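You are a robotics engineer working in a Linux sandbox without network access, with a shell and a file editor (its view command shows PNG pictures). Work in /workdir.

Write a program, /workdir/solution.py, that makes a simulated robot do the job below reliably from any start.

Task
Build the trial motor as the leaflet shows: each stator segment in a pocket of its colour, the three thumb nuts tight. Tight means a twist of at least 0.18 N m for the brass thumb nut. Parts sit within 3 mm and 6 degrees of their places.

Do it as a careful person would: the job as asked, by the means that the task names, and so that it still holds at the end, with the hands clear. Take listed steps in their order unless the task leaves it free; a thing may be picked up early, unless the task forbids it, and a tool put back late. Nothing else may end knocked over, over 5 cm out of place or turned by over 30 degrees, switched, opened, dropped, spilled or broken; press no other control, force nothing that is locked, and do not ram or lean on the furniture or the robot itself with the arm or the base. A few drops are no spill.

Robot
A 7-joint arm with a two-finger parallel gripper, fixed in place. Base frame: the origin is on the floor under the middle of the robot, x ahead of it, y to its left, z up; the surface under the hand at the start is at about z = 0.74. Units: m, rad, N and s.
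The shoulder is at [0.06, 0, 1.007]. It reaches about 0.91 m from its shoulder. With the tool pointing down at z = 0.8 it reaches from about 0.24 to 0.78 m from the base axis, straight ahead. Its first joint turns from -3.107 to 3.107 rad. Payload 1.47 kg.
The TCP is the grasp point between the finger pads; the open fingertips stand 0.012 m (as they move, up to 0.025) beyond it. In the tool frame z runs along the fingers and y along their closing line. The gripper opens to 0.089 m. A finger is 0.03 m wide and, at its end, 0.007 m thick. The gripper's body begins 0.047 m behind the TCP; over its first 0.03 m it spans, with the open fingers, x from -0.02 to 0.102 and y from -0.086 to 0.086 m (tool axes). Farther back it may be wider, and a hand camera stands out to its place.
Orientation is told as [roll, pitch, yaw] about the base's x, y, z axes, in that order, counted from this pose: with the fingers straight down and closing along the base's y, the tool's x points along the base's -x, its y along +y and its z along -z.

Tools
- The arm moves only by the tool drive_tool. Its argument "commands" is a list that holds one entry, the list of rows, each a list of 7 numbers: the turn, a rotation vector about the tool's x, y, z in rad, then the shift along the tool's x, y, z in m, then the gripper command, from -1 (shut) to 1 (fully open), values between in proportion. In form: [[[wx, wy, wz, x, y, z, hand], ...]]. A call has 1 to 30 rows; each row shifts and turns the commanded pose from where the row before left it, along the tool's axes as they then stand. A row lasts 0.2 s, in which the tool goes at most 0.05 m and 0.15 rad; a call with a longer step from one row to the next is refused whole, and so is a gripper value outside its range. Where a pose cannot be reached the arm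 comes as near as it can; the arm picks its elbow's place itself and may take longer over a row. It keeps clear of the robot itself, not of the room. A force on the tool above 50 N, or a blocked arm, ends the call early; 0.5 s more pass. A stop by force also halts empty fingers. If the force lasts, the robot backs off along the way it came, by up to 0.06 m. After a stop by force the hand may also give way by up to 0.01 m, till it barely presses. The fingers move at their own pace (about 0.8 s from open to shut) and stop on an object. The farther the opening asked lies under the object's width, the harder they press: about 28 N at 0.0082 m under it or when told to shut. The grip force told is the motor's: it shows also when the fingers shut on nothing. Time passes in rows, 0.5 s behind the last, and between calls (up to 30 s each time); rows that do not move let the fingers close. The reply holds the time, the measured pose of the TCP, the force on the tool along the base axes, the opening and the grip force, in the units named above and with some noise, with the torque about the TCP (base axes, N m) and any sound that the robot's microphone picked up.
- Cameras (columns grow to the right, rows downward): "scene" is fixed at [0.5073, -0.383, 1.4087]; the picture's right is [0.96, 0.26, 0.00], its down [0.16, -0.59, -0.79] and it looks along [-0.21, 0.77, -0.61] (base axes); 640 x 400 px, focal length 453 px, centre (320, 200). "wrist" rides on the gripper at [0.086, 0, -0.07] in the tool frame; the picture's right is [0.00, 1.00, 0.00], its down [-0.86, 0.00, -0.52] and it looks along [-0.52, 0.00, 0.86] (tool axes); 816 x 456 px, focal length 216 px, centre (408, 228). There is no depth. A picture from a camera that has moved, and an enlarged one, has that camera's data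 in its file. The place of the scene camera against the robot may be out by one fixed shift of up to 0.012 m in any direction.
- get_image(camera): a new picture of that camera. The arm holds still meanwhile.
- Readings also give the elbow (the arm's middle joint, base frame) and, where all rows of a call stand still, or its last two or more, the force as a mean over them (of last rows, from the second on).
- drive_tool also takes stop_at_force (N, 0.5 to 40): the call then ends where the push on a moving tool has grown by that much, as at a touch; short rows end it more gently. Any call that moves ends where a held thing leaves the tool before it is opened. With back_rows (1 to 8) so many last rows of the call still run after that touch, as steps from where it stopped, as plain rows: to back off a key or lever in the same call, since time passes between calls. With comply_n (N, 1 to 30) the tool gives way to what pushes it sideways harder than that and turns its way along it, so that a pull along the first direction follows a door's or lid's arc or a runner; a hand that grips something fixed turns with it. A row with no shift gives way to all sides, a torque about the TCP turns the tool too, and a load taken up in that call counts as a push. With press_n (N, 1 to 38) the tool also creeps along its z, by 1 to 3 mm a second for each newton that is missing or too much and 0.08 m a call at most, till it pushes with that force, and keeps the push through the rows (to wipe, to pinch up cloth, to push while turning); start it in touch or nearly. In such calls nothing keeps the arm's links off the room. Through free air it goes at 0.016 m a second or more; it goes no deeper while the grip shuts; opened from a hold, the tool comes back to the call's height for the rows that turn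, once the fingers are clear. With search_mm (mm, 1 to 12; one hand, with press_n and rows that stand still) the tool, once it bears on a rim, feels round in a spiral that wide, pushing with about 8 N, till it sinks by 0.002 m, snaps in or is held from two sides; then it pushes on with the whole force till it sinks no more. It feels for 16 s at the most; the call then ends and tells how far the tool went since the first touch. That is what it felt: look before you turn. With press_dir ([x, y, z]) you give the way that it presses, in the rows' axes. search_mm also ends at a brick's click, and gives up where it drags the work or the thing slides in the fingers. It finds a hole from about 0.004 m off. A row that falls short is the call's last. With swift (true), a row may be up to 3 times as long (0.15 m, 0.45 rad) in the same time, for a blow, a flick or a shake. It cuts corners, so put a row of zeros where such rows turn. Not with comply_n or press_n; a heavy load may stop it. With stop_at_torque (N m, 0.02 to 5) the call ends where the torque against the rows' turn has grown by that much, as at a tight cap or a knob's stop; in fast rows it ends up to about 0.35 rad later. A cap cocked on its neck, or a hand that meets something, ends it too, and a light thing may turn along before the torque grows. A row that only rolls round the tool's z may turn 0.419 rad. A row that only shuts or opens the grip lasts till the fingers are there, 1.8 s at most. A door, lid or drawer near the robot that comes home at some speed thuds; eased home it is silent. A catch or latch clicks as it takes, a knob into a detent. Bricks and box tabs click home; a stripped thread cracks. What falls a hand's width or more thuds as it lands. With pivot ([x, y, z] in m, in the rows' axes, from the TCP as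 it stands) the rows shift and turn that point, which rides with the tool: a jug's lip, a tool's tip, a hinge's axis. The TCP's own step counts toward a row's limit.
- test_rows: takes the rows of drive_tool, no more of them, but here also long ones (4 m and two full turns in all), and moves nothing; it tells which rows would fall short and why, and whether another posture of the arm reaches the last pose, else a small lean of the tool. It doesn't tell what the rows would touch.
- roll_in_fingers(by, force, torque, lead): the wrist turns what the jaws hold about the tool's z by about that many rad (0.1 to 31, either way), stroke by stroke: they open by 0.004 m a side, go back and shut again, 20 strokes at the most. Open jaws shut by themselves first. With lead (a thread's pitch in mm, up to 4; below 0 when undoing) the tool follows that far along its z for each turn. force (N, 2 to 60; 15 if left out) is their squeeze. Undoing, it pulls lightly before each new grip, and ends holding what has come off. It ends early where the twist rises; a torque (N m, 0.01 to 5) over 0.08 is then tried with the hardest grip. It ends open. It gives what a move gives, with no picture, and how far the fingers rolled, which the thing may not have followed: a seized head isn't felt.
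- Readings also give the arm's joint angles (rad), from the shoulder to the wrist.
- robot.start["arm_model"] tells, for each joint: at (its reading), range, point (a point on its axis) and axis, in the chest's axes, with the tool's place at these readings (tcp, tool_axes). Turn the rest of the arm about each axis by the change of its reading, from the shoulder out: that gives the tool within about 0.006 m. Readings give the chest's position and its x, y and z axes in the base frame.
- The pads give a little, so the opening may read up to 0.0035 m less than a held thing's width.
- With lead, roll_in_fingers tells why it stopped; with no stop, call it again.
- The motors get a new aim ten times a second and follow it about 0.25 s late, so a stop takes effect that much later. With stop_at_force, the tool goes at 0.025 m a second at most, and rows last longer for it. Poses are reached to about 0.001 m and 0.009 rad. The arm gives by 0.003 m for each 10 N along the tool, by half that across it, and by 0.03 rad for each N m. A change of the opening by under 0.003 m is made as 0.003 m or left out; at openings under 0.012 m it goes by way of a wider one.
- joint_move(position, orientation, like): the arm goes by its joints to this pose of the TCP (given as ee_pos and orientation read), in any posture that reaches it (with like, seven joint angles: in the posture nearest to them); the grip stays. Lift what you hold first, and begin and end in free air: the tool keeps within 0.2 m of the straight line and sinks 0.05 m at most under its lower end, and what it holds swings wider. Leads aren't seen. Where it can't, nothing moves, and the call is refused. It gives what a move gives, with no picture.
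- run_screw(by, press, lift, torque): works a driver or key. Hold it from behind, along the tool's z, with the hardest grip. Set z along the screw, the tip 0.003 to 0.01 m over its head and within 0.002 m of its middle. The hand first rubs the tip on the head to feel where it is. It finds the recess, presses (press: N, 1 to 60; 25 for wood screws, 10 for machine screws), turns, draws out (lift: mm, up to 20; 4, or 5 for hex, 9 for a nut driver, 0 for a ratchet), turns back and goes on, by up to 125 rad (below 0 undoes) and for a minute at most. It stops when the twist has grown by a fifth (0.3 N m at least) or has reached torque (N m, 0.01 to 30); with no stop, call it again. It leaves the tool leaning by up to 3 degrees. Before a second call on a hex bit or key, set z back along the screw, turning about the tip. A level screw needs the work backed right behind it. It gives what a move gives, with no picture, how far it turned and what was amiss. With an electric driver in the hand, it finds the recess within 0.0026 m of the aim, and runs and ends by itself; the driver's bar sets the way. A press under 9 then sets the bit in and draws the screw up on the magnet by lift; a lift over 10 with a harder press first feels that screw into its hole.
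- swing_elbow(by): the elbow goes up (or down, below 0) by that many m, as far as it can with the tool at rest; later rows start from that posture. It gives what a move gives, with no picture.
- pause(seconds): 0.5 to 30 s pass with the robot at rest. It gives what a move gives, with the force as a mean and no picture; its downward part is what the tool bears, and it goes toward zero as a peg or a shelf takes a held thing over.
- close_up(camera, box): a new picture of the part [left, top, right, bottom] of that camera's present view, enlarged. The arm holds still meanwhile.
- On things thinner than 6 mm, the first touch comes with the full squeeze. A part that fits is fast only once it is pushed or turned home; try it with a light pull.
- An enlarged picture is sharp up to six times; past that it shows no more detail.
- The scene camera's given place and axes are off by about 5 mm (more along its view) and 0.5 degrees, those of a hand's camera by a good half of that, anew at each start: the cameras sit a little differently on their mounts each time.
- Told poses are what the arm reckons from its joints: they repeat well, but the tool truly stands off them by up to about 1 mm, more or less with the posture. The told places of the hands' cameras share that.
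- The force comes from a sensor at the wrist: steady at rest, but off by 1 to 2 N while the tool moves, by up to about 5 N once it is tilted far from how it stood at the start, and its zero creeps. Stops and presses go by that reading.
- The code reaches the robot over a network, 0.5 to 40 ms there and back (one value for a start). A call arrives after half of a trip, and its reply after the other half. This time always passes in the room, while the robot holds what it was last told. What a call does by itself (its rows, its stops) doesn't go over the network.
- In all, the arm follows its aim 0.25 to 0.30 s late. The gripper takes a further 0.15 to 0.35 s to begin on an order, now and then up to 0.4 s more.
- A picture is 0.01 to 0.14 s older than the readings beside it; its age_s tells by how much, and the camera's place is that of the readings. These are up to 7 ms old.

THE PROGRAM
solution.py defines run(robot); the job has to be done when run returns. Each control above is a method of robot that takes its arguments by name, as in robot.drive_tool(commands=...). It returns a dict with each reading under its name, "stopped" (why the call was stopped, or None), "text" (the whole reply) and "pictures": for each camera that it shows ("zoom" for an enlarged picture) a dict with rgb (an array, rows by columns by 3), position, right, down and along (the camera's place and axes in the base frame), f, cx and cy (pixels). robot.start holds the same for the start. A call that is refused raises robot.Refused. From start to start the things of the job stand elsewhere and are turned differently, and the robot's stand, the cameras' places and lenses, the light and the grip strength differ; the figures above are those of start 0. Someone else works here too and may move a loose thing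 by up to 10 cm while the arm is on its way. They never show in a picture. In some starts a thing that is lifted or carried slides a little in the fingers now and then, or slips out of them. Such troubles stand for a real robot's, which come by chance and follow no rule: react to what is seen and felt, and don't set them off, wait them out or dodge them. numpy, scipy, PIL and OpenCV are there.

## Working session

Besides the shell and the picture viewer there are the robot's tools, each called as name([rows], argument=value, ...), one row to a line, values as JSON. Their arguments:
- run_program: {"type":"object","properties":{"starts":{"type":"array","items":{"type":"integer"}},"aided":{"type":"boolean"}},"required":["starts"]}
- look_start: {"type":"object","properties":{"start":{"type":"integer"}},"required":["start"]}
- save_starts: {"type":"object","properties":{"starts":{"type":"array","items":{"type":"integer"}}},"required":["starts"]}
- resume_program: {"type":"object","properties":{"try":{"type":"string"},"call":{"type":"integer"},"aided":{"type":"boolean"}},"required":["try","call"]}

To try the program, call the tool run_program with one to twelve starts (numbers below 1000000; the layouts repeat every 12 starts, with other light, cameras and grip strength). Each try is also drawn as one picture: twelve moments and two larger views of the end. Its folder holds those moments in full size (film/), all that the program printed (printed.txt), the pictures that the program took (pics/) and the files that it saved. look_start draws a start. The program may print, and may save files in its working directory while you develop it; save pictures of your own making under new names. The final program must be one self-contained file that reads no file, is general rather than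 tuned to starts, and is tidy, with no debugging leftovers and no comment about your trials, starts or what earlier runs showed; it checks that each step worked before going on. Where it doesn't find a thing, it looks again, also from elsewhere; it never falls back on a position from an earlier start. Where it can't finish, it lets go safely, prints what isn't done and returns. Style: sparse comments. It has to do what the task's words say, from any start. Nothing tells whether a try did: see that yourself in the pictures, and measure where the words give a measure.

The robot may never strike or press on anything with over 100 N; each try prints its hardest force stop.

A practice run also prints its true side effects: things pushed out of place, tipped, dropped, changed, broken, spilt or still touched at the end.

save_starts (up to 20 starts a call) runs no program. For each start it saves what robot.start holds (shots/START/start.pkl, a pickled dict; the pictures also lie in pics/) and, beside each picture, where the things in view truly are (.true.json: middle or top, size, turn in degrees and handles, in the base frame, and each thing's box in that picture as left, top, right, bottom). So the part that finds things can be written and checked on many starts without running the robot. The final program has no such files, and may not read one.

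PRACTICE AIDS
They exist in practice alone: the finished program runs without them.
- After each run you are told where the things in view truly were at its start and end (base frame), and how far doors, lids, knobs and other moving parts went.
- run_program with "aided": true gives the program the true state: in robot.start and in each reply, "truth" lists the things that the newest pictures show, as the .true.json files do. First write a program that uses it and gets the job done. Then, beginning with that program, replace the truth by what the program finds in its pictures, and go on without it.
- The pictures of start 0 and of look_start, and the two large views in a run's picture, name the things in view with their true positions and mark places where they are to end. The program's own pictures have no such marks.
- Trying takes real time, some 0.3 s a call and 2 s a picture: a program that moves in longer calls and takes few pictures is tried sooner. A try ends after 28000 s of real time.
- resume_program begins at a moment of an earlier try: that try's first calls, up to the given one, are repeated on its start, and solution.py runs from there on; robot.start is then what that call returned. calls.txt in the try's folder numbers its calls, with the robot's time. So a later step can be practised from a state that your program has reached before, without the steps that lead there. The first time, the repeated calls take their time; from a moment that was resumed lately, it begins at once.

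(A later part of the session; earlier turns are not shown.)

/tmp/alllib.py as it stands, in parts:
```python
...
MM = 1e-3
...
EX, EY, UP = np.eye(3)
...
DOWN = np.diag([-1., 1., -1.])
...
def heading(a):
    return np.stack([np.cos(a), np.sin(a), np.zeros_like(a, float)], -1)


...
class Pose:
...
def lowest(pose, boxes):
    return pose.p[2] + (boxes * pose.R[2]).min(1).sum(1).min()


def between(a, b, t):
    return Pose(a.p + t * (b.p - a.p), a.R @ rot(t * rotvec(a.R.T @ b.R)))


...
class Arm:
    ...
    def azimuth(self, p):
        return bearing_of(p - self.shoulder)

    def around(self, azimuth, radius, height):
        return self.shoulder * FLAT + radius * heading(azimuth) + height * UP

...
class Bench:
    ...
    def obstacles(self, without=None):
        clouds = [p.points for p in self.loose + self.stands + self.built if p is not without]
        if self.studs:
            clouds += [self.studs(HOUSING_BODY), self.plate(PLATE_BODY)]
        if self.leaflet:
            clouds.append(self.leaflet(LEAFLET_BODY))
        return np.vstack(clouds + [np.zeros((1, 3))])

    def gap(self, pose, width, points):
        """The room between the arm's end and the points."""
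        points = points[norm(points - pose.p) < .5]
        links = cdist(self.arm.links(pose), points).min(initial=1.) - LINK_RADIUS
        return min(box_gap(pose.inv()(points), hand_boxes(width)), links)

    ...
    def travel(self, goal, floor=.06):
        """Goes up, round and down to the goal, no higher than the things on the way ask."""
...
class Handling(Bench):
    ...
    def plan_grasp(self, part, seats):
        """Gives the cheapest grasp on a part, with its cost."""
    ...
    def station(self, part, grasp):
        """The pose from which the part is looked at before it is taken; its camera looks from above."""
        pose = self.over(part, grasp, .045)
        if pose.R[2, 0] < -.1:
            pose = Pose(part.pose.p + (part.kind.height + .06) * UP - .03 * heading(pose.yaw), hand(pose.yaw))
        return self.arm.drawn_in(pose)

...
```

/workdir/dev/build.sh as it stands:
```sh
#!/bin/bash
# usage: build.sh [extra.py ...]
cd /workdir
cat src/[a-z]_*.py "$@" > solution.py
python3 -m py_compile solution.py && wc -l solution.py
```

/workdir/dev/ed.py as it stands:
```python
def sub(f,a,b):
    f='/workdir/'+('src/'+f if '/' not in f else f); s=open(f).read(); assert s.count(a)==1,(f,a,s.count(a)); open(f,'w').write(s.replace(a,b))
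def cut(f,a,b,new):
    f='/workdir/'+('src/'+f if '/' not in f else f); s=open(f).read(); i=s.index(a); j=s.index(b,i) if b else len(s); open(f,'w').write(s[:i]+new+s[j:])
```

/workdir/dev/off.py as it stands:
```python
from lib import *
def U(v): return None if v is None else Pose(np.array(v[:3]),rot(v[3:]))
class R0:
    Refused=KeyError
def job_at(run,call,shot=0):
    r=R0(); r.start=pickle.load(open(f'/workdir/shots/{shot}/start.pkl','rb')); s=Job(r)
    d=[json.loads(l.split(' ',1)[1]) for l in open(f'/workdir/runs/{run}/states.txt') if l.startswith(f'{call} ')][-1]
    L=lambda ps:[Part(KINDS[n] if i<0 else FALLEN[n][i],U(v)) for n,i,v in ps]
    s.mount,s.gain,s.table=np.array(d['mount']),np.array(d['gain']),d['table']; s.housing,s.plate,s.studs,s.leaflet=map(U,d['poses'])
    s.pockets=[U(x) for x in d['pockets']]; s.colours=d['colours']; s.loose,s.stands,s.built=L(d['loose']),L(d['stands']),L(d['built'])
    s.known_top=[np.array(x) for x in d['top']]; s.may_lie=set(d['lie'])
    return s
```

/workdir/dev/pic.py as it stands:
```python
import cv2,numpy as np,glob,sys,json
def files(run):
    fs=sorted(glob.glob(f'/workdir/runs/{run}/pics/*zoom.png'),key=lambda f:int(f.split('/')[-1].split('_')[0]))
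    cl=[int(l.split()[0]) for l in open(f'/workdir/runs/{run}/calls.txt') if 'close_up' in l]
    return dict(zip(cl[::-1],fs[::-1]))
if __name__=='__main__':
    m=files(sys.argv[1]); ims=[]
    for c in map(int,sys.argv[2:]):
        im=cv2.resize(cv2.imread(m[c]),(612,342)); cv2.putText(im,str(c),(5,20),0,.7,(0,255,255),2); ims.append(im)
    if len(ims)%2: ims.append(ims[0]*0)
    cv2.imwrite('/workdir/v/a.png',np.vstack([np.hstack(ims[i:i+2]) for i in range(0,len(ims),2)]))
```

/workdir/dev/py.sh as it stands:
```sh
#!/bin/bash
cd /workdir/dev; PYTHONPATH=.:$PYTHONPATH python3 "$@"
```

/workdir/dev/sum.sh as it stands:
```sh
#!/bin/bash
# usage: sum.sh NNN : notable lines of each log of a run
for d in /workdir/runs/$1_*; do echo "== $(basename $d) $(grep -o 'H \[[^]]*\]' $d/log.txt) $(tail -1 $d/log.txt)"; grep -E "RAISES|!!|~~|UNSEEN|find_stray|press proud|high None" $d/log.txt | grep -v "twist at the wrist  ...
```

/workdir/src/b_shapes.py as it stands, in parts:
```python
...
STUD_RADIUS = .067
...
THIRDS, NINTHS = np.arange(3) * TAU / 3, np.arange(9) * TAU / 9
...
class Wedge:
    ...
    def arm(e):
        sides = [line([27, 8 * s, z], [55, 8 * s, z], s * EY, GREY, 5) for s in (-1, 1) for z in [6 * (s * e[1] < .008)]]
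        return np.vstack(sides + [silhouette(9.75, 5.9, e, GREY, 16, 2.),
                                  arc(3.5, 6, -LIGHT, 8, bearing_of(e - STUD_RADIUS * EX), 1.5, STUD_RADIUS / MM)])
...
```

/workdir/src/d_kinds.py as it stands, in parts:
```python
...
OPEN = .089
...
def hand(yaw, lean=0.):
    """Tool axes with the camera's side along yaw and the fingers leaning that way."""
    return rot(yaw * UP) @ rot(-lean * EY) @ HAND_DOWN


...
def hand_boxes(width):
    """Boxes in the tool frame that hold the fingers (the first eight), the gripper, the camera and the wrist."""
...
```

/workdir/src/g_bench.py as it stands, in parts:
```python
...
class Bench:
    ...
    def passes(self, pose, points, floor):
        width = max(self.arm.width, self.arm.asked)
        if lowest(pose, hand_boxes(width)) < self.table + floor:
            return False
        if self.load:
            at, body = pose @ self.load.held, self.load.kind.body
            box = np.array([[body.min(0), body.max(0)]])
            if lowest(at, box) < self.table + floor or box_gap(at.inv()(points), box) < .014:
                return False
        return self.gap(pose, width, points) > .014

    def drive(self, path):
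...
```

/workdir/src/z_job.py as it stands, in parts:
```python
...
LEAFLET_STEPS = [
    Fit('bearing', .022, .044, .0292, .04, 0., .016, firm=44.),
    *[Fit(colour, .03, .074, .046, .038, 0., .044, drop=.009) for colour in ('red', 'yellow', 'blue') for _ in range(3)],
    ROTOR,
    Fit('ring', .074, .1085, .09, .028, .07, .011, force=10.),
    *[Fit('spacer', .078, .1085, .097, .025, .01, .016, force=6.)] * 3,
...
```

run_program(starts=[1087,1088,1089,1090,1091,1092,1093,1094,1095,1096,1097,1098])

```text
start 1087: the program ran to its end; ended at 2041 s after 846 calls; force stops 0; side effects: none; picture: runs/075_start1087/film.png
truly, at the start (base frame, m): trial motor housing middle [0.414, 0.414, 0.794], turned -45.0 degrees; red stator segment middle [0.238, 0.634, 0.762], turned 121.0 degrees; yellow stator segment middle [0.321, 0.57, 0.762], turned 26.0 degrees; blue stator segment middle [0.502, 0.554, 0.762], turned -83.0 degrees; red stator segment middle [0.313, 0.287, 0.762], turned -131.0 degrees; yellow stator segment middle [0.433, 0.667, 0.762], turned 62.0 degrees; blue stator segment middle [0.137, 0.629, 0.762], turned 50.0 degrees; red stator segment middle [0.281, 0.382, 0.762], turned 45.0 degrees; yellow stator segment middle [0.027, 0.658, 0.762], turned 42.0 degrees; blue stator segment middle [0.184, 0.516, 0.762], turned 130.0 degrees; motor bearing middle [0.035, 0.563, 0.748], turned 45.0 degrees; motor bearing middle [0.574, 0.285, 0.748], turned 141.0 degrees; magnet rotor middle [0.69, 0.284, 0.799], turned -120.0 degrees; terminal ring middle [0.47, 0.207, 0.749], turned -30.0 degrees; three-armed end shield middle [0.606, 0.422, 0.749], turned -113.0 degrees; white spacer middle [0.645, 0.137, 0.748], turned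 85.0 degrees
truly, at the end (base frame, m): trial motor housing middle [0.414, 0.414, 0.794], turned -45.0 degrees; red stator segment middle [0.424, 0.375, 0.792], turned -165.0 degrees; yellow stator segment middle [0.376, 0.396, 0.792], turned 114.0 degrees; blue stator segment middle [0.454, 0.417, 0.792], turned -85.0 degrees; red stator segment middle [0.443, 0.443, 0.792], turned -45.0 degrees; yellow stator segment middle [0.447, 0.391, 0.792], turned -125.0 degrees; blue stator segment middle [0.39, 0.447, 0.792], turned 35.0 degrees; red stator segment middle [0.374, 0.425, 0.792], turned 75.0 degrees; yellow stator segment middle [0.417, 0.454, 0.792], turned -5.0 degrees; blue stator segment middle [0.396, 0.376, 0.792], turned 155.0 degrees; motor bearing middle [0.414, 0.414, 0.852], turned -5.0 degrees; magnet rotor middle [0.414, 0.414, 0.819], turned -95.0 degrees; terminal ring middle [0.426, 0.41, 0.822], turned -45.0 degrees; three-armed end shield middle [0.404, 0.405, 0.843], turned -165.0 degrees; white spacer middle [0.442, 0.474, 0.826], turned 53.0 degrees; brass thumb nut middle [0.347, 0.408, 0.848], turned 34.0 degrees
Trying again, as the bearing has left the fingers.
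Trying again, as the red has left the fingers.
Trying again, as the blue has left the fingers.
Trying again, as the blue has left the fingers.
Trying again, as the nut has slid in the fingers.
The motor is built, and its nuts are tight.

start 1088: the program ran to its end; ended at 1581 s after 628 calls; force stops 0; side effects: none; picture: runs/075_start1088/film.png
truly, at the start (base frame, m): trial motor housing middle [0.535, 0.15, 0.794], turned -90.0 degrees; red stator segment middle [0.391, 0.238, 0.762], turned -167.0 degrees; yellow stator segment middle [0.393, 0.515, 0.762], turned -66.0 degrees; blue stator segment middle [0.7, 0.511, 0.762], turned -126.0 degrees; red stator segment middle [0.398, 0.361, 0.762], turned 118.0 degrees; yellow stator segment middle [0.412, 0.446, 0.762], turned 128.0 degrees; blue stator segment middle [0.329, 0.266, 0.762], turned -111.0 degrees; red stator segment middle [0.507, 0.293, 0.762], turned -22.0 degrees; yellow stator segment middle [0.616, 0.442, 0.762], turned 127.0 degrees; blue stator segment middle [0.601, 0.291, 0.762], turned -130.0 degrees; motor bearing middle [0.691, 0.343, 0.748], turned -75.0 degrees; motor bearing middle [0.578, 0.366, 0.748], turned 47.0 degrees; magnet rotor middle [0.367, 0.045, 0.799], turned 28.0 degrees; terminal ring middle [0.463, -0.117, 0.749], turned 2.0 degrees; three-armed end shield middle [0.643, -0.043, 0.749], turned -118.0 degrees; white spacer middle [0.538, -0.228, 0.748], turned -30.0 degrees
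truly, at the end (base frame, m): trial motor housing middle [0.535, 0.15, 0.794], turned -90.0 degrees; red stator segment middle [0.514, 0.186, 0.792], turned 30.0 degrees; yellow stator segment middle [0.542, 0.109, 0.792], turned -170.0 degrees; blue stator segment middle [0.542, 0.19, 0.792], turned -9.0 degrees; red stator segment middle [0.515, 0.114, 0.792], turned 150.0 degrees; yellow stator segment middle [0.497, 0.163, 0.792], turned 70.0 degrees; blue stator segment middle [0.497, 0.136, 0.792], turned 110.0 degrees; red stator segment middle [0.576, 0.15, 0.792], turned -90.0 degrees; yellow stator segment middle [0.567, 0.177, 0.792], turned -50.0 degrees; blue stator segment middle [0.566, 0.124, 0.792], turned -130.0 degrees; motor bearing middle [0.535, 0.15, 0.852], turned -82.0 degrees; magnet rotor middle [0.535, 0.15, 0.819], turned 42.0 degrees; terminal ring middle [0.541, 0.161, 0.822], turned 30.0 degrees; three-armed end shield middle [0.542, 0.138, 0.843], turned -90.0 degrees; white spacer middle [0.524, 0.083, 0.826], turned -136.0 degrees; white spacer middle [0.598, 0.173, 0.826], turned 73.0 degrees
The motor is built, and its nuts are tight.

start 1089: the program ran to its end; ended at 1620 s after 621 calls; force stops 0; side effects: none; picture: runs/075_start1089/film.png
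truly, at the start (base frame, m): trial motor housing middle [0.449, 0.308, 0.794], turned -45.0 degrees; red stator segment middle [0.539, 0.501, 0.762], turned -23.0 degrees; yellow stator segment middle [0.202, 0.599, 0.762], turned 13.0 degrees; blue stator segment middle [0.313, 0.519, 0.762], turned 129.0 degrees; red stator segment middle [0.581, 0.423, 0.762], turned 39.0 degrees; yellow stator segment middle [0.242, 0.504, 0.762], turned 30.0 degrees; blue stator segment middle [0.124, 0.418, 0.762], turned -175.0 degrees; red stator segment middle [0.119, 0.577, 0.762], turned 20.0 degrees; yellow stator segment middle [0.392, 0.448, 0.762], turned -146.0 degrees; blue stator segment middle [0.194, 0.341, 0.762], turned 38.0 degrees; motor bearing middle [0.151, 0.507, 0.748], turned 105.0 degrees; motor bearing middle [0.341, 0.206, 0.748], turned 152.0 degrees; magnet rotor middle [0.64, -0.07, 0.799], turned 6.0 degrees; terminal ring middle [0.474, 0.077, 0.749], turned -10.0 degrees; three-armed end shield middle [0.658, 0.209, 0.749], turned -29.0 degrees; white spacer middle [0.709, 0.092, 0.748], turned 141.0 degrees
truly, at the end (base frame, m): trial motor housing middle [0.449, 0.308, 0.794], turned -45.0 degrees; red stator segment middle [0.478, 0.337, 0.792], turned -45.0 degrees; yellow stator segment middle [0.452, 0.348, 0.792], turned -5.0 degrees; blue stator segment middle [0.432, 0.271, 0.792], turned 155.0 degrees; red stator segment middle [0.459, 0.269, 0.792], turned -165.0 degrees; yellow stator segment middle [0.412, 0.291, 0.792], turned 115.0 degrees; blue stator segment middle [0.425, 0.342, 0.792], turned 36.0 degrees; red stator segment middle [0.409, 0.318, 0.792], turned 75.0 degrees; yellow stator segment middle [0.483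, 0.284, 0.792], turned -126.0 degrees; blue stator segment middle [0.49, 0.311, 0.792], turned -86.0 degrees; motor bearing middle [0.449, 0.308, 0.852], turned 147.0 degrees; magnet rotor middle [0.449, 0.308, 0.819], turned 48.0 degrees; terminal ring middle [0.447, 0.32, 0.822], turned 75.0 degrees; three-armed end shield middle [0.462, 0.304, 0.843], turned -45.0 degrees; white spacer middle [0.487, 0.253, 0.826], turned 27.0 degrees; white spacer middle [0.478, 0.369, 0.826], turned -134.0 degrees
The motor is built, and its nuts are tight.

start 1090: the program ran to its end; ended at 1713 s after 672 calls; force stops 0; side effects: none; picture: runs/075_start1090/film.png
truly, at the start (base frame, m): trial motor housing middle [0.449, 0.449, 0.794], turned -45.0 degrees; red stator segment middle [0.232, 0.708, 0.762], turned 140.0 degrees; yellow stator segment middle [0.178, 0.624, 0.762], turned -15.0 degrees; blue stator segment middle [0.306, 0.516, 0.762], turned -53.0 degrees; red stator segment middle [0.374, 0.553, 0.762], turned 150.0 degrees; yellow stator segment middle [0.158, 0.792, 0.762], turned -141.0 degrees; blue stator segment middle [0.564, 0.513, 0.762], turned -120.0 degrees; red stator segment middle [0.067, 0.689, 0.762], turned -83.0 degrees; yellow stator segment middle [0.438, 0.611, 0.762], turned -70.0 degrees; blue stator segment middle [0.262, 0.598, 0.762], turned -66.0 degrees; motor bearing middle [0.14, 0.501, 0.748], turned 81.0 degrees; motor bearing middle [0.263, 0.381, 0.748], turned -53.0 degrees; magnet rotor middle [0.83, 0.162, 0.799], turned -123.0 degrees; terminal ring middle [0.531, 0.247, 0.749], turned -137.0 degrees; three-armed end shield middle [0.644, 0.393, 0.749], turned -42.0 degrees; white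 spacer middle [0.735, -0.012, 0.748], turned 59.0 degrees
truly, at the end (base frame, m): trial motor housing middle [0.449, 0.449, 0.794], turned -45.0 degrees; red stator segment middle [0.41, 0.459, 0.792], turned 75.0 degrees; yellow stator segment middle [0.453, 0.49, 0.792], turned -5.0 degrees; blue stator segment middle [0.432, 0.411, 0.792], turned 155.0 degrees; red stator segment middle [0.459, 0.41, 0.792], turned -165.0 degrees; yellow stator segment middle [0.412, 0.432, 0.792], turned 115.0 degrees; blue stator segment middle [0.426, 0.482, 0.792], turned 35.0 degrees; red stator segment middle [0.478, 0.478, 0.792], turned -45.0 degrees; yellow stator segment middle [0.483, 0.426, 0.792], turned -125.0 degrees; blue stator segment middle [0.489, 0.452, 0.792], turned -85.0 degrees; motor bearing middle [0.449, 0.449, 0.852], turned 41.0 degrees; magnet rotor middle [0.449, 0.449, 0.819], turned -88.0 degrees; terminal ring middle [0.439, 0.441, 0.822], turned -165.0 degrees; three-armed end shield middle [0.462, 0.445, 0.843], turned -45.0 degrees; white spacer middle [0.488, 0.394, 0.826], turned 104.0 degrees; white spacer middle [0.478, 0.51, 0.826], turned 119.0 degrees
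Trying again, as the bearing is not between the fingers.
The motor is built, and its nuts are tight.

start 1091: the program ran to its end; ended at 1678 s after 654 calls; force stops 0; side effects: none; picture: runs/075_start1091/film.png
truly, at the start (base frame, m): trial motor housing middle [0.414, 0.414, 0.794], turned -45.0 degrees; red stator segment middle [0.247, 0.491, 0.762], turned 47.0 degrees; yellow stator segment middle [0.284, 0.691, 0.762], turned 11.0 degrees; blue stator segment middle [0.373, 0.692, 0.762], turned 157.0 degrees; red stator segment middle [0.122, 0.695, 0.762], turned -52.0 degrees; yellow stator segment middle [0.496, 0.496, 0.762], turned -33.0 degrees; blue stator segment middle [0.192, 0.414, 0.762], turned 89.0 degrees; red stator segment middle [0.337, 0.556, 0.762], turned -137.0 degrees; yellow stator segment middle [0.13, 0.54, 0.762], turned -91.0 degrees; blue stator segment middle [0.427, 0.602, 0.762], turned -24.0 degrees; motor bearing middle [0.117, 0.469, 0.748], turned -120.0 degrees; motor bearing middle [0.323, 0.635, 0.748], turned -67.0 degrees; magnet rotor middle [0.797, 0.163, 0.799], turned 37.0 degrees; terminal ring middle [0.423, 0.241, 0.749], turned 138.0 degrees; three-armed end shield middle [0.598, 0.351, 0.749], turned 120.0 degrees; white spacer middle [0.491, 0.065, 0.748], turned 36.0 degrees
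truly, at the end (base frame, m): trial motor housing middle [0.414, 0.414, 0.794], turned -45.0 degrees; red stator segment middle [0.375, 0.424, 0.792], turned 75.0 degrees; yellow stator segment middle [0.377, 0.397, 0.792], turned 115.0 degrees; red stator segment middle [0.443, 0.443, 0.792], turned -45.0 degrees; yellow stator segment middle [0.417, 0.454, 0.792], turned -5.0 degrees; blue stator segment middle [0.39, 0.447, 0.792], turned 35.0 degrees; red stator segment middle [0.424, 0.374, 0.792], turned -165.0 degrees; yellow stator segment middle [0.447, 0.391, 0.792], turned -125.0 degrees; blue stator segment middle [0.454, 0.417, 0.792], turned -85.0 degrees; motor bearing middle [0.414, 0.414, 0.852], turned -90.0 degrees; magnet rotor middle [0.414, 0.414, 0.819], turned 64.0 degrees; terminal ring middle [0.404, 0.406, 0.822], turned -165.0 degrees; three-armed end shield middle [0.404, 0.406, 0.843], turned -165.0 degrees; white spacer middle [0.452, 0.359, 0.826], turned 77.0 degrees; white spacer middle [0.442, 0.475, 0.826], turned 45.0 degrees; brass thumb nut middle [0.347, 0.408, 0.848], turned -81.0 degrees
Trying again, as the yellow has left the fingers.
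Trying again, as the nut has left the fingers.
The motor is built, and its nuts are tight.

start 1092: the program ran to its end; ended at 1564 s after 603 calls; force stops 0; side effects: none; picture: runs/075_start1092/film.png
truly, at the start (base frame, m): trial motor housing middle [0.308, 0.449, 0.794], turned -45.0 degrees; red stator segment middle [0.45, 0.518, 0.762], turned -33.0 degrees; yellow stator segment middle [0.125, 0.451, 0.762], turned -56.0 degrees; blue stator segment middle [0.125, 0.668, 0.762], turned -125.0 degrees; red stator segment middle [0.214, 0.609, 0.762], turned -87.0 degrees; yellow stator segment middle [0.214, 0.704, 0.762], turned -6.0 degrees; blue stator segment middle [-0.052, 0.567, 0.762], turned -65.0 degrees; red stator segment middle [0.091, 0.533, 0.762], turned 35.0 degrees; yellow stator segment middle [0.347, 0.639, 0.762], turned -59.0 degrees; blue stator segment middle [0.052, 0.685, 0.762], turned -120.0 degrees; motor bearing middle [0.02, 0.504, 0.748], turned 162.0 degrees; motor bearing middle [0.237, 0.367, 0.748], turned 118.0 degrees; magnet rotor middle [0.629, 0.214, 0.799], turned 55.0 degrees; terminal ring middle [0.337, 0.265, 0.749], turned 153.0 degrees; three-armed end shield middle [0.506, 0.388, 0.749], turned 25.0 degrees; white spacer middle [0.463, 0.162, 0.748], turned 165.0 degrees
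truly, at the end (base frame, m): trial motor housing middle [0.308, 0.449, 0.794], turned -45.0 degrees; red stator segment middle [0.336, 0.478, 0.792], turned -45.0 degrees; yellow stator segment middle [0.341, 0.426, 0.792], turned -125.0 degrees; blue stator segment middle [0.29, 0.412, 0.792], turned 155.0 degrees; red stator segment middle [0.318, 0.41, 0.792], turned -164.0 degrees; yellow stator segment middle [0.271, 0.432, 0.792], turned 115.0 degrees; blue stator segment middle [0.349, 0.453, 0.792], turned -85.0 degrees; red stator segment middle [0.268, 0.46, 0.792], turned 75.0 degrees; yellow stator segment middle [0.311, 0.49, 0.792], turned -5.0 degrees; blue stator segment middle [0.284, 0.482, 0.792], turned 35.0 degrees; motor bearing middle [0.308, 0.45, 0.852], turned 133.0 degrees; magnet rotor middle [0.308, 0.45, 0.819], turned 90.0 degrees; terminal ring middle [0.299, 0.441, 0.822], turned -165.0 degrees; three-armed end shield middle [0.305, 0.462, 0.843], turned 75.0 degrees; white spacer middle [0.336, 0.51, 0.826], turned -68.0 degrees; white spacer middle [0.346, 0.395, 0.826], turned -36.0 degrees
The motor is built, and its nuts are tight.

start 1093: the program ran to its end; ended at 1747 s after 699 calls; force stops 0; side effects: none; picture: runs/075_start1093/film.png
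truly, at the start (base frame, m): trial motor housing middle [0.535, 0.15, 0.794], turned -90.0 degrees; red stator segment middle [0.42, 0.212, 0.762], turned -99.0 degrees; yellow stator segment middle [0.383, 0.305, 0.762], turned -13.0 degrees; blue stator segment middle [0.502, 0.421, 0.762], turned -105.0 degrees; red stator segment middle [0.569, 0.39, 0.762], turned 73.0 degrees; yellow stator segment middle [0.426, 0.424, 0.762], turned -61.0 degrees; blue stator segment middle [0.607, 0.588, 0.762], turned 0.0 degrees; red stator segment middle [0.411, 0.585, 0.762], turned -130.0 degrees; yellow stator segment middle [0.461, 0.318, 0.762], turned -121.0 degrees; blue stator segment middle [0.653, 0.437, 0.762], turned 59.0 degrees; motor bearing middle [0.645, 0.244, 0.748], turned 135.0 degrees; motor bearing middle [0.339, 0.195, 0.748], turned 38.0 degrees; magnet rotor middle [0.811, -0.165, 0.799], turned -84.0 degrees; terminal ring middle [0.392, 0.06, 0.749], turned 0.0 degrees; three-armed end shield middle [0.58, -0.021, 0.749], turned -162.0 degrees; white spacer middle [0.648, -0.147, 0.748], turned 160.0 degrees
truly, at the end (base frame, m): trial motor housing middle [0.535, 0.15, 0.794], turned -90.0 degrees; red stator segment middle [0.575, 0.15, 0.792], turned -90.0 degrees; yellow stator segment middle [0.542, 0.109, 0.792], turned -169.0 degrees; blue stator segment middle [0.566, 0.123, 0.792], turned -130.0 degrees; red stator segment middle [0.514, 0.186, 0.792], turned 30.0 degrees; yellow stator segment middle [0.566, 0.176, 0.792], turned -50.0 degrees; yellow stator segment middle [0.497, 0.164, 0.792], turned 71.0 degrees; blue stator segment middle [0.542, 0.19, 0.792], turned -10.0 degrees; motor bearing middle [0.535, 0.15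, 0.852], turned 136.0 degrees; magnet rotor middle [0.535, 0.15, 0.819], turned -62.0 degrees; terminal ring middle [0.542, 0.16, 0.822], turned 30.0 degrees; three-armed end shield middle [0.522, 0.151, 0.843], turned 150.0 degrees; white spacer middle [0.484, 0.193, 0.826], turned -162.0 degrees; white spacer middle [0.598, 0.173, 0.826], turned -93.0 degrees; brass thumb nut middle [0.523, 0.084, 0.848], turned 124.0 degrees; brass thumb nut middle [0.484, 0.193, 0.848], turned 129.0 degrees
Trying again, as the yellow has left the fingers.
Trying again, as the spacer has left the fingers.
Trying again, as the nut has left the fingers.
The motor is built, and its nuts are tight.

start 1094: the program ran to its end; ended at 1734 s after 697 calls; force stops 0; side effects: none; picture: runs/075_start1094/film.png
truly, at the start (base frame, m): trial motor housing middle [0.535, 0.1, 0.794], turned -90.0 degrees; red stator segment middle [0.366, 0.419, 0.762], turned 145.0 degrees; yellow stator segment middle [0.513, -0.013, 0.762], turned -9.0 degrees; blue stator segment middle [0.616, 0.497, 0.762], turned 85.0 degrees; red stator segment middle [0.671, 0.002, 0.762], turned 11.0 degrees; yellow stator segment middle [0.571, 0.215, 0.762], turned -71.0 degrees; blue stator segment middle [0.73, 0.344, 0.762], turned 114.0 degrees; red stator segment middle [0.691, 0.253, 0.762], turned 108.0 degrees; yellow stator segment middle [0.645, 0.155, 0.762], turned -159.0 degrees; blue stator segment middle [0.47, 0.323, 0.762], turned -43.0 degrees; motor bearing middle [0.464, 0.391, 0.748], turned -99.0 degrees; motor bearing middle [0.673, 0.068, 0.748], turned 46.0 degrees; magnet rotor middle [0.605, -0.379, 0.799], turned -174.0 degrees; terminal ring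 middle [0.394, -0.2, 0.749], turned 33.0 degrees; three-armed end shield middle [0.573, -0.133, 0.749], turned -92.0 degrees; white spacer middle [0.333, 0.032, 0.748], turned 121.0 degrees
truly, at the end (base frame, m): trial motor housing middle [0.535, 0.1, 0.794], turned -90.0 degrees; red stator segment middle [0.514, 0.064, 0.792], turned 150.0 degrees; yellow stator segment middle [0.497, 0.114, 0.792], turned 70.0 degrees; blue stator segment middle [0.542, 0.139, 0.792], turned -9.0 degrees; yellow stator segment middle [0.567, 0.126, 0.792], turned -50.0 degrees; blue stator segment middle [0.497, 0.086, 0.792], turned 110.0 degrees; red stator segment middle [0.576, 0.1, 0.792], turned -90.0 degrees; yellow stator segment middle [0.542, 0.059, 0.792], turned -170.0 degrees; blue stator segment middle [0.566, 0.074, 0.792], turned -130.0 degrees; motor bearing middle [0.536, 0.1, 0.852], turned 47.0 degrees; magnet rotor middle [0.535, 0.1, 0.819], turned -126.0 degrees; terminal ring middle [0.542, 0.111, 0.822], turned 30.0 degrees; three-armed end shield middle [0.542, 0.088, 0.843], turned -90.0 degrees; white spacer middle [0.598, 0.122, 0.826], turned 172.0 degrees; brass thumb nut middle [0.484, 0.143, 0.848], turned -122.0 degrees; brass thumb nut middle [0.523, 0.034, 0.848], turned 57.0 degrees
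The motor is built, and its nuts are tight.

start 1095: the program ran to its end; ended at 1595 s after 614 calls; force stops 0; side effects: none; picture: runs/075_start1095/film.png
truly, at the start (base frame, m): trial motor housing middle [0.343, 0.414, 0.794], turned -45.0 degrees; red stator segment middle [0.237, 0.575, 0.762], turned -95.0 degrees; yellow stator segment middle [0.164, 0.405, 0.762], turned 5.0 degrees; blue stator segment middle [0.304, 0.651, 0.762], turned -120.0 degrees; red stator segment middle [0.015, 0.536, 0.762], turned -1.0 degrees; yellow stator segment middle [0.161, 0.664, 0.762], turned -103.0 degrees; blue stator segment middle [0.101, 0.597, 0.762], turned 105.0 degrees; red stator segment middle [0.049, 0.678, 0.762], turned 76.0 degrees; yellow stator segment middle [0.422, 0.539, 0.762], turned 176.0 degrees; blue stator segment middle [0.196, 0.719, 0.762], turned -165.0 degrees; motor bearing middle [0.37, 0.571, 0.748], turned -39.0 degrees; motor bearing middle [0.223, 0.275, 0.748], turned 78.0 degrees; magnet rotor middle [0.542, 0.033, 0.799], turned -17.0 degrees; terminal ring middle [0.448, 0.214, 0.749], turned 51.0 degrees; three-armed end shield middle [0.542, 0.337, 0.749], turned -137.0 degrees; white spacer middle [0.601, 0.132, 0.748], turned 35.0 degrees
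truly, at the end (base frame, m): trial motor housing middle [0.343, 0.414, 0.794], turned -45.0 degrees; red stator segment middle [0.354, 0.374, 0.792], turned -165.0 degrees; yellow stator segment middle [0.346, 0.454, 0.792], turned -5.0 degrees; blue stator segment middle [0.383, 0.417, 0.792], turned -85.0 degrees; red stator segment middle [0.372, 0.443, 0.792], turned -45.0 degrees; yellow stator segment middle [0.307, 0.397, 0.792], turned 115.0 degrees; blue stator segment middle [0.319, 0.447, 0.792], turned 35.0 degrees; red stator segment middle [0.304, 0.424, 0.792], turned 75.0 degrees; yellow stator segment middle [0.376, 0.391, 0.792], turned -125.0 degrees; blue stator segment middle [0.325, 0.377, 0.792], turned 155.0 degrees; motor bearing middle [0.343, 0.414, 0.852], turned -43.0 degrees; magnet rotor middle [0.343, 0.414, 0.819], turned 29.0 degrees; terminal ring middle [0.341, 0.426, 0.822], turned 75.0 degrees; three-armed end shield middle [0.333, 0.405, 0.843], turned -165.0 degrees; white spacer middle [0.382, 0.359, 0.826], turned 69.0 degrees; white spacer middle [0.276, 0.408, 0.826], turned 71.0 degrees
Trying again, as the nut has slid in the fingers.
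The motor is built, and its nuts are tight.

start 1096: the program ran to its end; ended at 1693 s after 683 calls; force stops 0; side effects: none; picture: runs/075_start1096/film.png
truly, at the start (base frame, m): trial motor housing middle [0.484, 0.343, 0.794], turned -45.0 degrees; red stator segment middle [0.339, 0.413, 0.762], turned -72.0 degrees; yellow stator segment middle [0.213, 0.519, 0.762], turned -130.0 degrees; blue stator segment middle [0.324, 0.263, 0.762], turned -44.0 degrees; red stator segment middle [0.603, 0.466, 0.762], turned -136.0 degrees; yellow stator segment middle [0.193, 0.459, 0.762], turned -129.0 degrees; blue stator segment middle [0.103, 0.446, 0.762], turned 134.0 degrees; red stator segment middle [0.368, 0.565, 0.762], turned -141.0 degrees; yellow stator segment middle [0.489, 0.516, 0.762], turned 56.0 degrees; blue stator segment middle [0.324, 0.609, 0.762], turned 2.0 degrees; motor bearing middle [0.569, 0.418, 0.748], turned -106.0 degrees; motor bearing middle [0.386, 0.46, 0.748], turned 59.0 degrees; magnet rotor middle [0.874, 0.324, 0.799], turned -164.0 degrees; terminal ring middle [0.542, 0.129, 0.749], turned -55.0 degrees; three-armed end shield middle [0.704, 0.262, 0.749], turned -62.0 degrees; white spacer middle [0.724, -0.041, 0.748], turned -99.0 degrees
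truly, at the end (base frame, m): trial motor housing middle [0.484, 0.343, 0.794], turned -45.0 degrees; red stator segment middle [0.513, 0.372, 0.792], turned -45.0 degrees; blue stator segment middle [0.525, 0.347, 0.792], turned -85.0 degrees; red stator segment middle [0.445, 0.354, 0.792], turned 75.0 degrees; yellow stator segment middle [0.518, 0.319, 0.792], turned -125.0 degrees; red stator segment middle [0.495, 0.303, 0.792], turned -166.0 degrees; yellow stator segment middle [0.488, 0.383, 0.792], turned -5.0 degrees; blue stator segment middle [0.461, 0.376, 0.792], turned 35.0 degrees; motor bearing middle [0.485, 0.343, 0.852], turned -110.0 degrees; magnet rotor middle [0.485, 0.343, 0.819], turned -145.0 degrees; terminal ring middle [0.496, 0.34, 0.822], turned -45.0 degrees; three-armed end shield middle [0.497, 0.339, 0.843], turned -45.0 degrees; white spacer middle [0.523, 0.289, 0.826], turned -66.0 degrees; white spacer middle [0.513, 0.404, 0.826], turned 126.0 degrees; white spacer middle [0.418, 0.337, 0.826], turned 19.0 degrees; brass thumb nut middle [0.418, 0.337, 0.848], turned -155.0 degrees
The motor is built, and its nuts are tight.

start 1097: the program ran to its end; ended at 2296 s after 939 calls; force stops 1, the hardest at 56 N; side effects: none; picture: runs/075_start1097/film.png
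truly, at the start (base frame, m): trial motor housing middle [0.449, 0.449, 0.794], turned -45.0 degrees; red stator segment middle [0.292, 0.51, 0.762], turned 128.0 degrees; yellow stator segment middle [0.173, 0.702, 0.762], turned 10.0 degrees; blue stator segment middle [0.401, 0.794, 0.762], turned 98.0 degrees; red stator segment middle [0.106, 0.622, 0.762], turned 162.0 degrees; yellow stator segment middle [0.337, 0.619, 0.762], turned 100.0 degrees; blue stator segment middle [0.476, 0.64, 0.762], turned -105.0 degrees; red stator segment middle [0.35, 0.386, 0.762], turned 20.0 degrees; yellow stator segment middle [0.324, 0.722, 0.762], turned 125.0 degrees; blue stator segment middle [0.126, 0.536, 0.762], turned -103.0 degrees; motor bearing middle [0.253, 0.399, 0.748], turned 95.0 degrees; motor bearing middle [0.361, 0.291, 0.748], turned -135.0 degrees; magnet rotor middle [0.853, 0.196, 0.764], turned -125.0 degrees; terminal ring middle [0.555, 0.22, 0.749], turned 35.0 degrees; three-armed end shield middle [0.708, 0.354, 0.749], turned 36.0 degrees; white spacer middle [0.651, 0.143, 0.748], turned -12.0 degrees
truly, at the end (base frame, m): trial motor housing middle [0.449, 0.449, 0.794], turned -45.0 degrees; red stator segment middle [0.478, 0.479, 0.792], turned -45.0 degrees; yellow stator segment middle [0.452, 0.49, 0.792], turned -5.0 degrees; blue stator segment middle [0.426, 0.482, 0.792], turned 35.0 degrees; red stator segment middle [0.409, 0.46, 0.792], turned 75.0 degrees; yellow stator segment middle [0.483, 0.425, 0.792], turned -125.0 degrees; blue stator segment middle [0.489, 0.453, 0.792], turned -85.0 degrees; motor bearing middle [0.449, 0.45, 0.852], turned -135.0 degrees; magnet rotor middle [0.449, 0.45, 0.819],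 turned 109.0 degrees; terminal ring middle [0.447, 0.462, 0.822], turned 75.0 degrees; three-armed end shield middle [0.447, 0.462, 0.843], turned 75.0 degrees; white spacer middle [0.477, 0.51, 0.826], turned 107.0 degrees; brass thumb nut middle [0.382, 0.443, 0.848], turned 174.0 degrees; brass thumb nut middle [0.487, 0.394, 0.848], turned -40.0 degrees; brass thumb nut middle [0.477, 0.51, 0.848], turned -153.0 degrees; leaflet middle [0.741, 0.664, 0.873], turned -36.0 degrees
Trying again, as the red has left the fingers.
Trying again, as the red has left the fingers.
Trying again, as the blue has left the fingers.
Trying again, as the arm was stopped: stopped in row 8: the force on the tool passed its limit at 56 N (the readings are from after the stop); the commanded pose is now the measured one.
Trying again, as the rotor has left the fingers.
Trying again, as the rotor has left the fingers.
The motor is built, and its nuts are tight.

start 1098: the program ran to its end; ended at 1747 s after 660 calls; force stops 0; side effects: none; picture: runs/075_start1098/film.png
truly, at the start (base frame, m): trial motor housing middle [0.378, 0.449, 0.794], turned -45.0 degrees; red stator segment middle [0.221, 0.427, 0.762], turned -35.0 degrees; yellow stator segment middle [0.294, 0.251, 0.762], turned -129.0 degrees; blue stator segment middle [0.015, 0.661, 0.762], turned -30.0 degrees; red stator segment middle [0.333, 0.675, 0.762], turned 76.0 degrees; yellow stator segment middle [0.175, 0.39, 0.762], turned -96.0 degrees; blue stator segment middle [0.445, 0.589, 0.762], turned 31.0 degrees; red stator segment middle [0.16, 0.811, 0.762], turned 131.0 degrees; yellow stator segment middle [0.258, 0.725, 0.762], turned 5.0 degrees; blue stator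 segment middle [0.484, 0.542, 0.762], turned -9.0 degrees; motor bearing middle [0.281, 0.346, 0.748], turned -173.0 degrees; motor bearing middle [0.16, 0.53, 0.748], turned 113.0 degrees; magnet rotor middle [0.788, 0.199, 0.764], turned -119.0 degrees; terminal ring middle [0.431, 0.208, 0.749], turned -177.0 degrees; three-armed end shield middle [0.573, 0.37, 0.749], turned -73.0 degrees; white spacer middle [0.724, 0.355, 0.748], turned -71.0 degrees
truly, at the end (base frame, m): trial motor housing middle [0.378, 0.449, 0.794], turned -45.0 degrees; red stator segment middle [0.407, 0.478, 0.792], turned -45.0 degrees; yellow stator segment middle [0.382, 0.49, 0.792], turned -5.0 degrees; blue stator segment middle [0.419, 0.453, 0.792], turned -85.0 degrees; yellow stator segment middle [0.412, 0.426, 0.792], turned -125.0 degrees; blue stator segment middle [0.355, 0.483, 0.792], turned 35.0 degrees; red stator segment middle [0.389, 0.41, 0.792], turned -165.0 degrees; yellow stator segment middle [0.341, 0.431, 0.792], turned 115.0 degrees; blue stator segment middle [0.361, 0.412, 0.792], turned 155.0 degrees; motor bearing middle [0.379, 0.45, 0.852], turned 87.0 degrees; magnet rotor middle [0.378, 0.45, 0.819], turned -109.0 degrees; terminal ring middle [0.37, 0.441, 0.822], turned -165.0 degrees; three-armed end shield middle [0.391, 0.446, 0.843], turned -45.0 degrees; white spacer middle [0.407, 0.51, 0.826], turned -50.0 degrees; white spacer middle [0.417, 0.395, 0.826], turned 24.0 degrees; brass thumb nut middle [0.407, 0.51, 0.848], turned -126.0 degrees
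The motor is built, and its nuts are tight.
```

```bash
cd /workdir; mkdir -p /tmp/keep; dev/build.sh; cp solution.py /tmp/keep/clean17.py; dev/sum.sh 075 150 10; grep -n "56 N" -B14 -A14 runs/075_start1097/log.txt | cut -c1-170
```

```text
2018 solution.py
== 075_start1087 H [413.2 412.9 739.5] cpu 82
   ~~ #340 heard: thud
#343 t596 inspect blue 0.15 high None 
== 075_start1088 H [535.1 149.5 739.6] cpu 38
== 075_start1089 H [449.4 308.6 740.7] cpu 39
== 075_start1090 H [449.9 449.2 740.7] cpu 38
#114 t202 inspect red 0.15 high None 
#472 t836 take RAISES the bearing is not between the fingers [140.1 502.2 774.3] w47.6
== 075_start1091 H [412.8 414.8 740. ] cpu 43
   ~~ #178 heard: thud
#180 t311 inspect yellow 0.13 high None 
== 075_start1092 H [307.6 448.1 739.5] cpu 38
== 075_start1093 H [535.4 149.9 739.9] cpu 47
#329 t590 inspect blue 0.18 high None 
== 075_start1094 H [536.8 100.8 741. ] cpu 53
== 075_start1095 H [343.1 413.2 739.8] cpu 36
== 075_start1096 H [484.1 343.2 740.2] cpu 51
== 075_start1097 H [448.5 449.2 739.6] cpu 101
#100 t181 inspect red 0.07 high None 
#110 t207 find_stray [461.3 417.5 766. ] size [53.  41.5 55.9] 
#394 t736 inspect blue 0.14 high None 
   !! #423 drive_tool stopped in row 8: the force on the tool passed its limit at 56 N (the readings are from after the stop); the c
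#423 t802 approach RAISES the arm was stopped: stopped in row 8: the force on the tool passed its limit at 56 N (the readings are from after the stop)
== 075_start1098 H [377.7 449.4 740. ] cpu 59
118-#380 t711 put_down blu100(156,549) q[ 0.5  0.2 -0.3]
119-   joint_move #383 [ 1.3  0.1  0.1  1.7 -0.   1.3  0. ]
120-#385 t722 notice blu82(156,549) | 12
121-#385 t722 approach blu82(156,549) lean 0.00 tw -0.0 cost 0.0 open 46 suits 1 rights () 
122-#390 t729 take w30.1 F[-0.1 -0.5 -1.4] q[ 0. -0.  0.]
123-   !! #391 drive_tool stopped in row 17: the held thing left the tool; the commanded pose is now the measured one
124-#394 t736 inspect blue 0.14 high None 
125-#396 t740 notice bea95(360,291) | 11
126-#399 t750 notice bea92(360,290) nut/0/89(453,303) | 11
127-   fit area 0 start [346.7 511.4 810.6] tilt 33
128-#403 t760 find_stray none
129-#403 ---- blue
130-   joint_move #415 [ 0.5 -0.1  0.   2.  -0.   1.3  1.6]
131-#421 t787 take_stock 10 shi68(702,343) rin99(549,208) blu/1/74(303,540) bea98(361,291) nut86(452,308) nut94(844,169) nut77(605,104) spa100(563,78) spa100(651,142) spa
132:   !! #423 drive_tool stopped in row 8: the force on the tool passed its limit at 56 N (the readings are from after the stop); the c
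133:#423 t802 approach RAISES the arm was stopped: stopped in row 8: the force on the tool passed its limit at 56 N (the readings are from after the stop); the commanded 
134-#424 ---- blue
135-#426 t806 notice  | 10
136-#428 t809 notice bea97(360,290) | 9
137-   joint_move #430 [ 1.   0.1  0.   1.7 -0.   1.3 -1.6]
138-#433 t820 notice  | 9
139-   joint_move #446 [ 0.2  0.1 -0.   1.6  0.   1.4  1.6]
140-#450 t847 take_stock 11 shi91(702,342) rin100(549,208) rot/0/90(853,196) blu/1/63(303,540) bea95(361,290) nut75(605,104) nut75(452,308) nut77(844,169) spa96(705,141) 
141-   joint_move #454 [ 1.   0.1  0.1  1.7 -0.   1.3 -1.4]
142-#456 t870 notice  | 11
143-#456 t870 approach blu/1/63(303,540) lean 0.22 tw -1.4 cost 0.0 open 52 suits 0 rights (1.05,) 
144-#461 t881 take w34.7 F[ 0.1 -0.8 -1.5] q[-0.  -0.2 -1.2]
145-#465 t895 put_down blu100(190,483) q[ 0.3  0.1 -0.2]
146-   joint_move #468 [ 1.3  0.1 -0.   1.8  0.   1.3  1.6]
147-#470 t908 notice blu82(189,478) | 11
```

```bash
cd /workdir; grep -E "^#(42[0-9]|43[0-4]) " runs/075_start1097/trace.txt | cut -c1-190; grep -E "^#(421|450) .*take_stock" runs/075_start1097/log.txt; python3 dev/pic.py 075_start1097 419 421 426 428; grep -n "close_up" runs/075_start1097/calls.txt | awk '{print $1}' | cut -d: -f2 | tr '\n' ' ' | cut -c300-700
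```

```text
#420 786.6 drive 10 [ 455.1 -216.1 1009.4] [ 0.4  0.2 61.5] F [-0.1 -0.7  0.6] T [ 9. -1.  0.] w88.7 g0 q -0.04 -0.09 -0.43 2.01 -0.04 1.22 1.60 
#422 799.7 drive 30 [478.1 366.7 877.6] [  0.1  -0.1 -97.2] F [-0.3 -0.6  0.3] T [ 7. -5.  2.] w52.0 g0 q 0.52 0.38 0.23 1.81 -0.11 0.95 -0.65 
#423 801.8 drive 12 [390.7 476.1 865.3] [  0.1  -1.4 -53. ] F [-0.8 -0.3 -0.8] T [ 4. -6.  1.] w56.3 g0 q 0.64 0.50 0.40 1.70 -0.25 0.99 -1.08 stopped in row 8: the force on the tool passed 
#424 803.3 drive 5 [393.1 475.  931.3] [  0.3  -1.4 -53.1] F [-0.2 -0.4  0.4] T [ 6. -3.  1.] w52.4 g0 q 0.62 0.43 0.42 1.61 -0.22 1.15 -1.11 
#425 805.7 drive 9 [328.  523.4 829.6] [ -0.1   0.1 -35.4] F [-0.1 -0.5  0.6] T [ 6. -2.  1.] w52.4 g0 q 0.71 0.60 0.47 1.69 -0.32 0.93 -1.23 
#427 808.9 drive 9 [349.3 520.5 940.2] [ -0.1   0.3 -24.4] F [-0.1 -0.7  0.4] T [10. -1.  1.] w88.4 g0 q 0.64 0.50 0.54 1.51 -0.27 1.20 -1.49 
#429 811.7 drive 6 [ 349.   520.7 1029.5] [ -0.1   0.3 -24.4] F [-0.3 -0.5  0.6] T [ 8. -5.  0.] w88.4 g0 q 0.67 0.48 0.56 1.29 -0.24 1.44 -1.51 
#430 813.0 joint 0 [ 312.5  454.5 1029.8] [  0.1   0.  -24.4] F [-0.2 -0.4  0.7] T [ 6. -3.  0.] w88.4 g0 q 1.02 0.14 0.04 1.69 -0.01 1.31 -1.65 
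#431 819.6 drive 30 [257.8 561.3 939.8] [  0.1   0.1 156.1] F [-0.2 -0.2  0.8] T [ 3. -3.  1.] w88.4 g0 q 1.39 0.45 -0.20 1.52 0.09 1.18 1.59 
#432 820.4 drive 1 [257.9 561.3 939.6] [  0.1   0.1 156.1] F [-0.1 -0.3  0.8] T [ 5. -2.  1.] w88.4 g0 q 1.39 0.45 -0.20 1.52 0.09 1.18 1.59 
#434 825.6 drive 15 [ -50.7  609.2 1049.2] [  -0.1    0.  -169.7] F [-0.1 -0.5  0.4] T [ 8. -2.  1.] w88.4 g0 q 1.75 0.55 -0.01 1.05 0.00 1.54 1.57 
#421 t787 take_stock 10 shi68(702,343) rin99(549,208) blu/1/74(303,540) bea98(361,291) nut86(452,308) nut94(844,169) nut77(605,104) spa100(563,78) spa100(651,142) spa100(705,141) sta76(749,261) leaflet [686.  587.6 739.6]
#450 t847 take_stock 11 shi91(702,342) rin100(549,208) rot/0/90(853,196) blu/1/63(303,540) bea95(361,290) nut75(605,104) nut75(452,308) nut77(844,169) spa96(705,141) spa100(651,142) spa100(564,78) sta97(749,261) leaflet [686.  587.6 739.6]
403 405 407 409 411 413 417 419 421 426 428 433 435 437 439 441 443 445 448 450 456 470 478 483 486 490 492 502 508 510 512 524 526 528 531 533 535 537 539 541 543 545 547 555 564 566 570 572 580 582 593 596 599 601 608 613 615 617 619 627 632 636 639 641 652 659 662 664 669 677 683 687 692 694 708 716 724 727 731 737 744 790 793 795 804 819 822 825 827 834 846 848 850 852 862 868 884 
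```

```bash
cd /workdir; cat > dev/t9.py <<'EOF'
from off import *
s=job_at('075_start1097',403)
def P(p,o): return Pose(np.array(p)*MM,Rotation.from_euler('xyz',np.radians(o)).as_matrix()@DOWN)
s.loose=[p for p in s.loose if p.kind.name!='rotor']
a=P([455.1,-216.1,1009.4],[.4,.2,61.5]); g=P([328,523.4,829.6],[-.1,.1,-35.4])
s.arm.pose=s.arm.aim=a; s.arm.width=.0887; s.arm.asked=.052
s.unwind=lambda:None
out=[]
s.drive=out.extend
s.travel(g)
pts=s.obstacles()
for i,(u,v) in enumerate(zip(out,out[1:])):
    if i>24: print(i+1,v.p*1e3,'%.0f'%np.degrees(v.yaw),np.array([s.gap(between(u,v,t),.052,pts) for t in np.linspace(.125,1,8)])*1e3)
print(s.studs(STUD_RADIUS*heading(THIRDS)))
EOF
dev/py.sh t9.py
```

```text
26 [512.99 301.31 892.03] 61 [30. 30. 30. 30. 30. 30. 30. 30.]
27 [502.25 323.38 887.04] 68 [30. 30. 30. 30. 30. 30. 30. 30.]
28 [490.45 345.08 882.04] 75 [30. 30. 30. 30. 30. 30. 30. 30.]
29 [477.58 366.36 878.06] 82 [30.   30.   30.   30.   30.   29.79 26.32 22.88]
30 [463.67 387.18 878.06] 90 [19.62 16.5  13.62 11.17  9.44  8.17  7.5   7.33]
31 [448.73 407.49 878.06] 97 [7.33 7.32 7.32 7.32 7.33 7.33 7.33 7.46]
32 [432.77 427.22 878.06] 104 [ 8.77 11.09 13.94 17.06 20.33 22.16 19.52 16.95]
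33 [415.82 446.33 876.07] 112 [14.32 11.8   9.49  7.57  6.4   5.99  5.74  5.49]
34 [397.91 464.78 876.07] 119 [5.48 5.48 5.48 5.48 5.48 5.47 5.48 5.47]
35 [379.06 482.51 847.08] 126 [ 1.85  0.95  2.47  5.1   7.83 10.59 13.36 14.02]
36 [359.29 499.48 842.09] 134 [14.09 14.11 15.05 16.77 19.06 21.73 24.68 27.81]
37 [338.64 515.64 837.09] 141 [30. 30. 30. 30. 30. 30. 30. 30.]
38 [328.  523.4 832.1] 145 [30. 30. 30. 30. 30. 30. 30. 30.]
39 [328.  523.4 832.1] 145 [30. 30. 30. 30. 30. 30. 30. 30.]
40 [328.  523.4 829.6] 145 [30. 30. 30. 30. 30. 30. 30. 30.]
41 [328.  523.4 829.6] 145 [30. 30. 30. 30. 30. 30. 30. 30.]
[[0.48 0.51 0.74]
 [0.38 0.44 0.74]
 [0.49 0.39 0.74]]
```

```bash
cd /workdir/dev; cat > e1.py <<'EOF'
from ed import *
sub('g_bench.py', '''        width = max(self.arm.width, self.arm.asked)
        if lowest(pose, hand_boxes(width)) < self.table + floor:
            return False
''', '''        widths = [self.arm.width] if self.load else [self.arm.asked, self.arm.width]
        if lowest(pose, hand_boxes(min(widths))) < self.table + floor:
            return False
''')
sub('g_bench.py', '''        return self.gap(pose, width, points) > .014
''', '''        return all(self.gap(pose, width, points) > .014 for width in widths)
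''')
EOF
python3 e1.py; cat > t9.py <<'EOF'
from off import *
from multiprocessing import Pool
import os
def one(a):
    run,seed=a
    rng=np.random.default_rng(seed)
    st=[int(l.split()[0]) for l in open(f'/workdir/runs/{run}/states.txt')]
    res=[]
    for call in rng.choice(st,4):
        s=job_at(run,call); s.unwind=lambda:None
        if len(s.loose)<2: continue
        pts=s.obstacles()
        def rnd():
            k=rng.random()
            if k<.2:
                return Pose(s.arm.around(rng.uniform(-.5,1.7),.56,s.table+rng.choice([.2,.27,.31])),None),OPEN
            if k<.4:
                p=s.studs(rng.choice([0,.04,.067])*heading(rng.uniform(0,7)))+rng.uniform(.14,.2)*UP
                return Pose(p,None),rng.choice([.04,OPEN,0])
            part=s.loose[rng.integers(len(s.loose))]
            seats=s.seats(next(f for f in LEAFLET_STEPS if f.kind==part.kind.name))
            g=s.plan_grasp(part,seats)[1]
            return (s.station(part,g),g.opening) if g else rnd()
        for _ in range(6):
            (a,wa),(b,wb)=rnd(),rnd()
            for q in (a,b):
                if q.R is None: q.R=hand(s.arm.azimuth(q.p)+rng.uniform(-2,2))
            if s.gap(a,wa,pts)<.014 or s.gap(b,wb,pts)<.014: continue
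            s.arm.pose=s.arm.aim=a; s.arm.width=wa; s.arm.asked=wb
            out=[a]; s.drive=out.extend; s.travel(b)
            fine=[between(u,v,t) for u,v in zip(out,out[1:]) for t in (.25,.5,.75,1)]
            lag=[a]
            for f in fine+[b]*8: lag.append(between(lag[-1],f,.25))
            w=lambda i:wb if i>20 else wa+(wb-wa)*np.clip((i-5)/15,0,1)
            g1=[s.gap(p,w(i),pts) for i,p in enumerate(fine)]; g2=[s.gap(p,w(i),pts) for i,p in enumerate(lag)]
            res.append((min(g1)*1e3,min(g2)*1e3,int(np.argmin(g2))//4,len(out),wa,wb,run,call))
    return res
runs=[os.path.basename(r) for r in sorted(glob.glob('/workdir/runs/075_*'))]
R=[x for r in Pool(2).map(one,[(r,i) for i,r in enumerate(runs*3)]) for x in r]
a=np.array([x[:2] for x in R]); print(len(a),np.percentile(a,[0,1,5,25,50],axis=0).T)
for x in sorted(R,key=lambda x:x[1])[:8]: print(np.array(x[:6]),x[6:])
EOF
time ./py.sh t9.py
```

```text
810 [[ 8.4  12.7  14.81 23.96 30.  ]
 [ 7.52 11.33 14.22 23.9  30.  ]]
[ 8.4   7.52 13.   27.    0.05  0.04] ('075_start1092', np.int64(38))
[ 8.52  7.67 16.   26.    0.04  0.05] ('075_start1088', np.int64(424))
[10.56  8.9  12.   20.    0.04  0.05] ('075_start1089', np.int64(441))
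[13.88  9.43  2.   11.    0.    0.09] ('075_start1094', np.int64(389))
[14.08  9.89  8.   19.    0.06  0.05] ('075_start1096', np.int64(241))
[13.05 10.89  7.   23.    0.05  0.04] ('075_start1095', np.int64(376))
[12.39 10.9  15.   22.    0.05  0.05] ('075_start1096', np.int64(241))
[12.1  11.17 14.   26.    0.03  0.05] ('075_start1095', np.int64(237))
real	1m37.014s
user	2m54.823s
sys	0m1.135s
```

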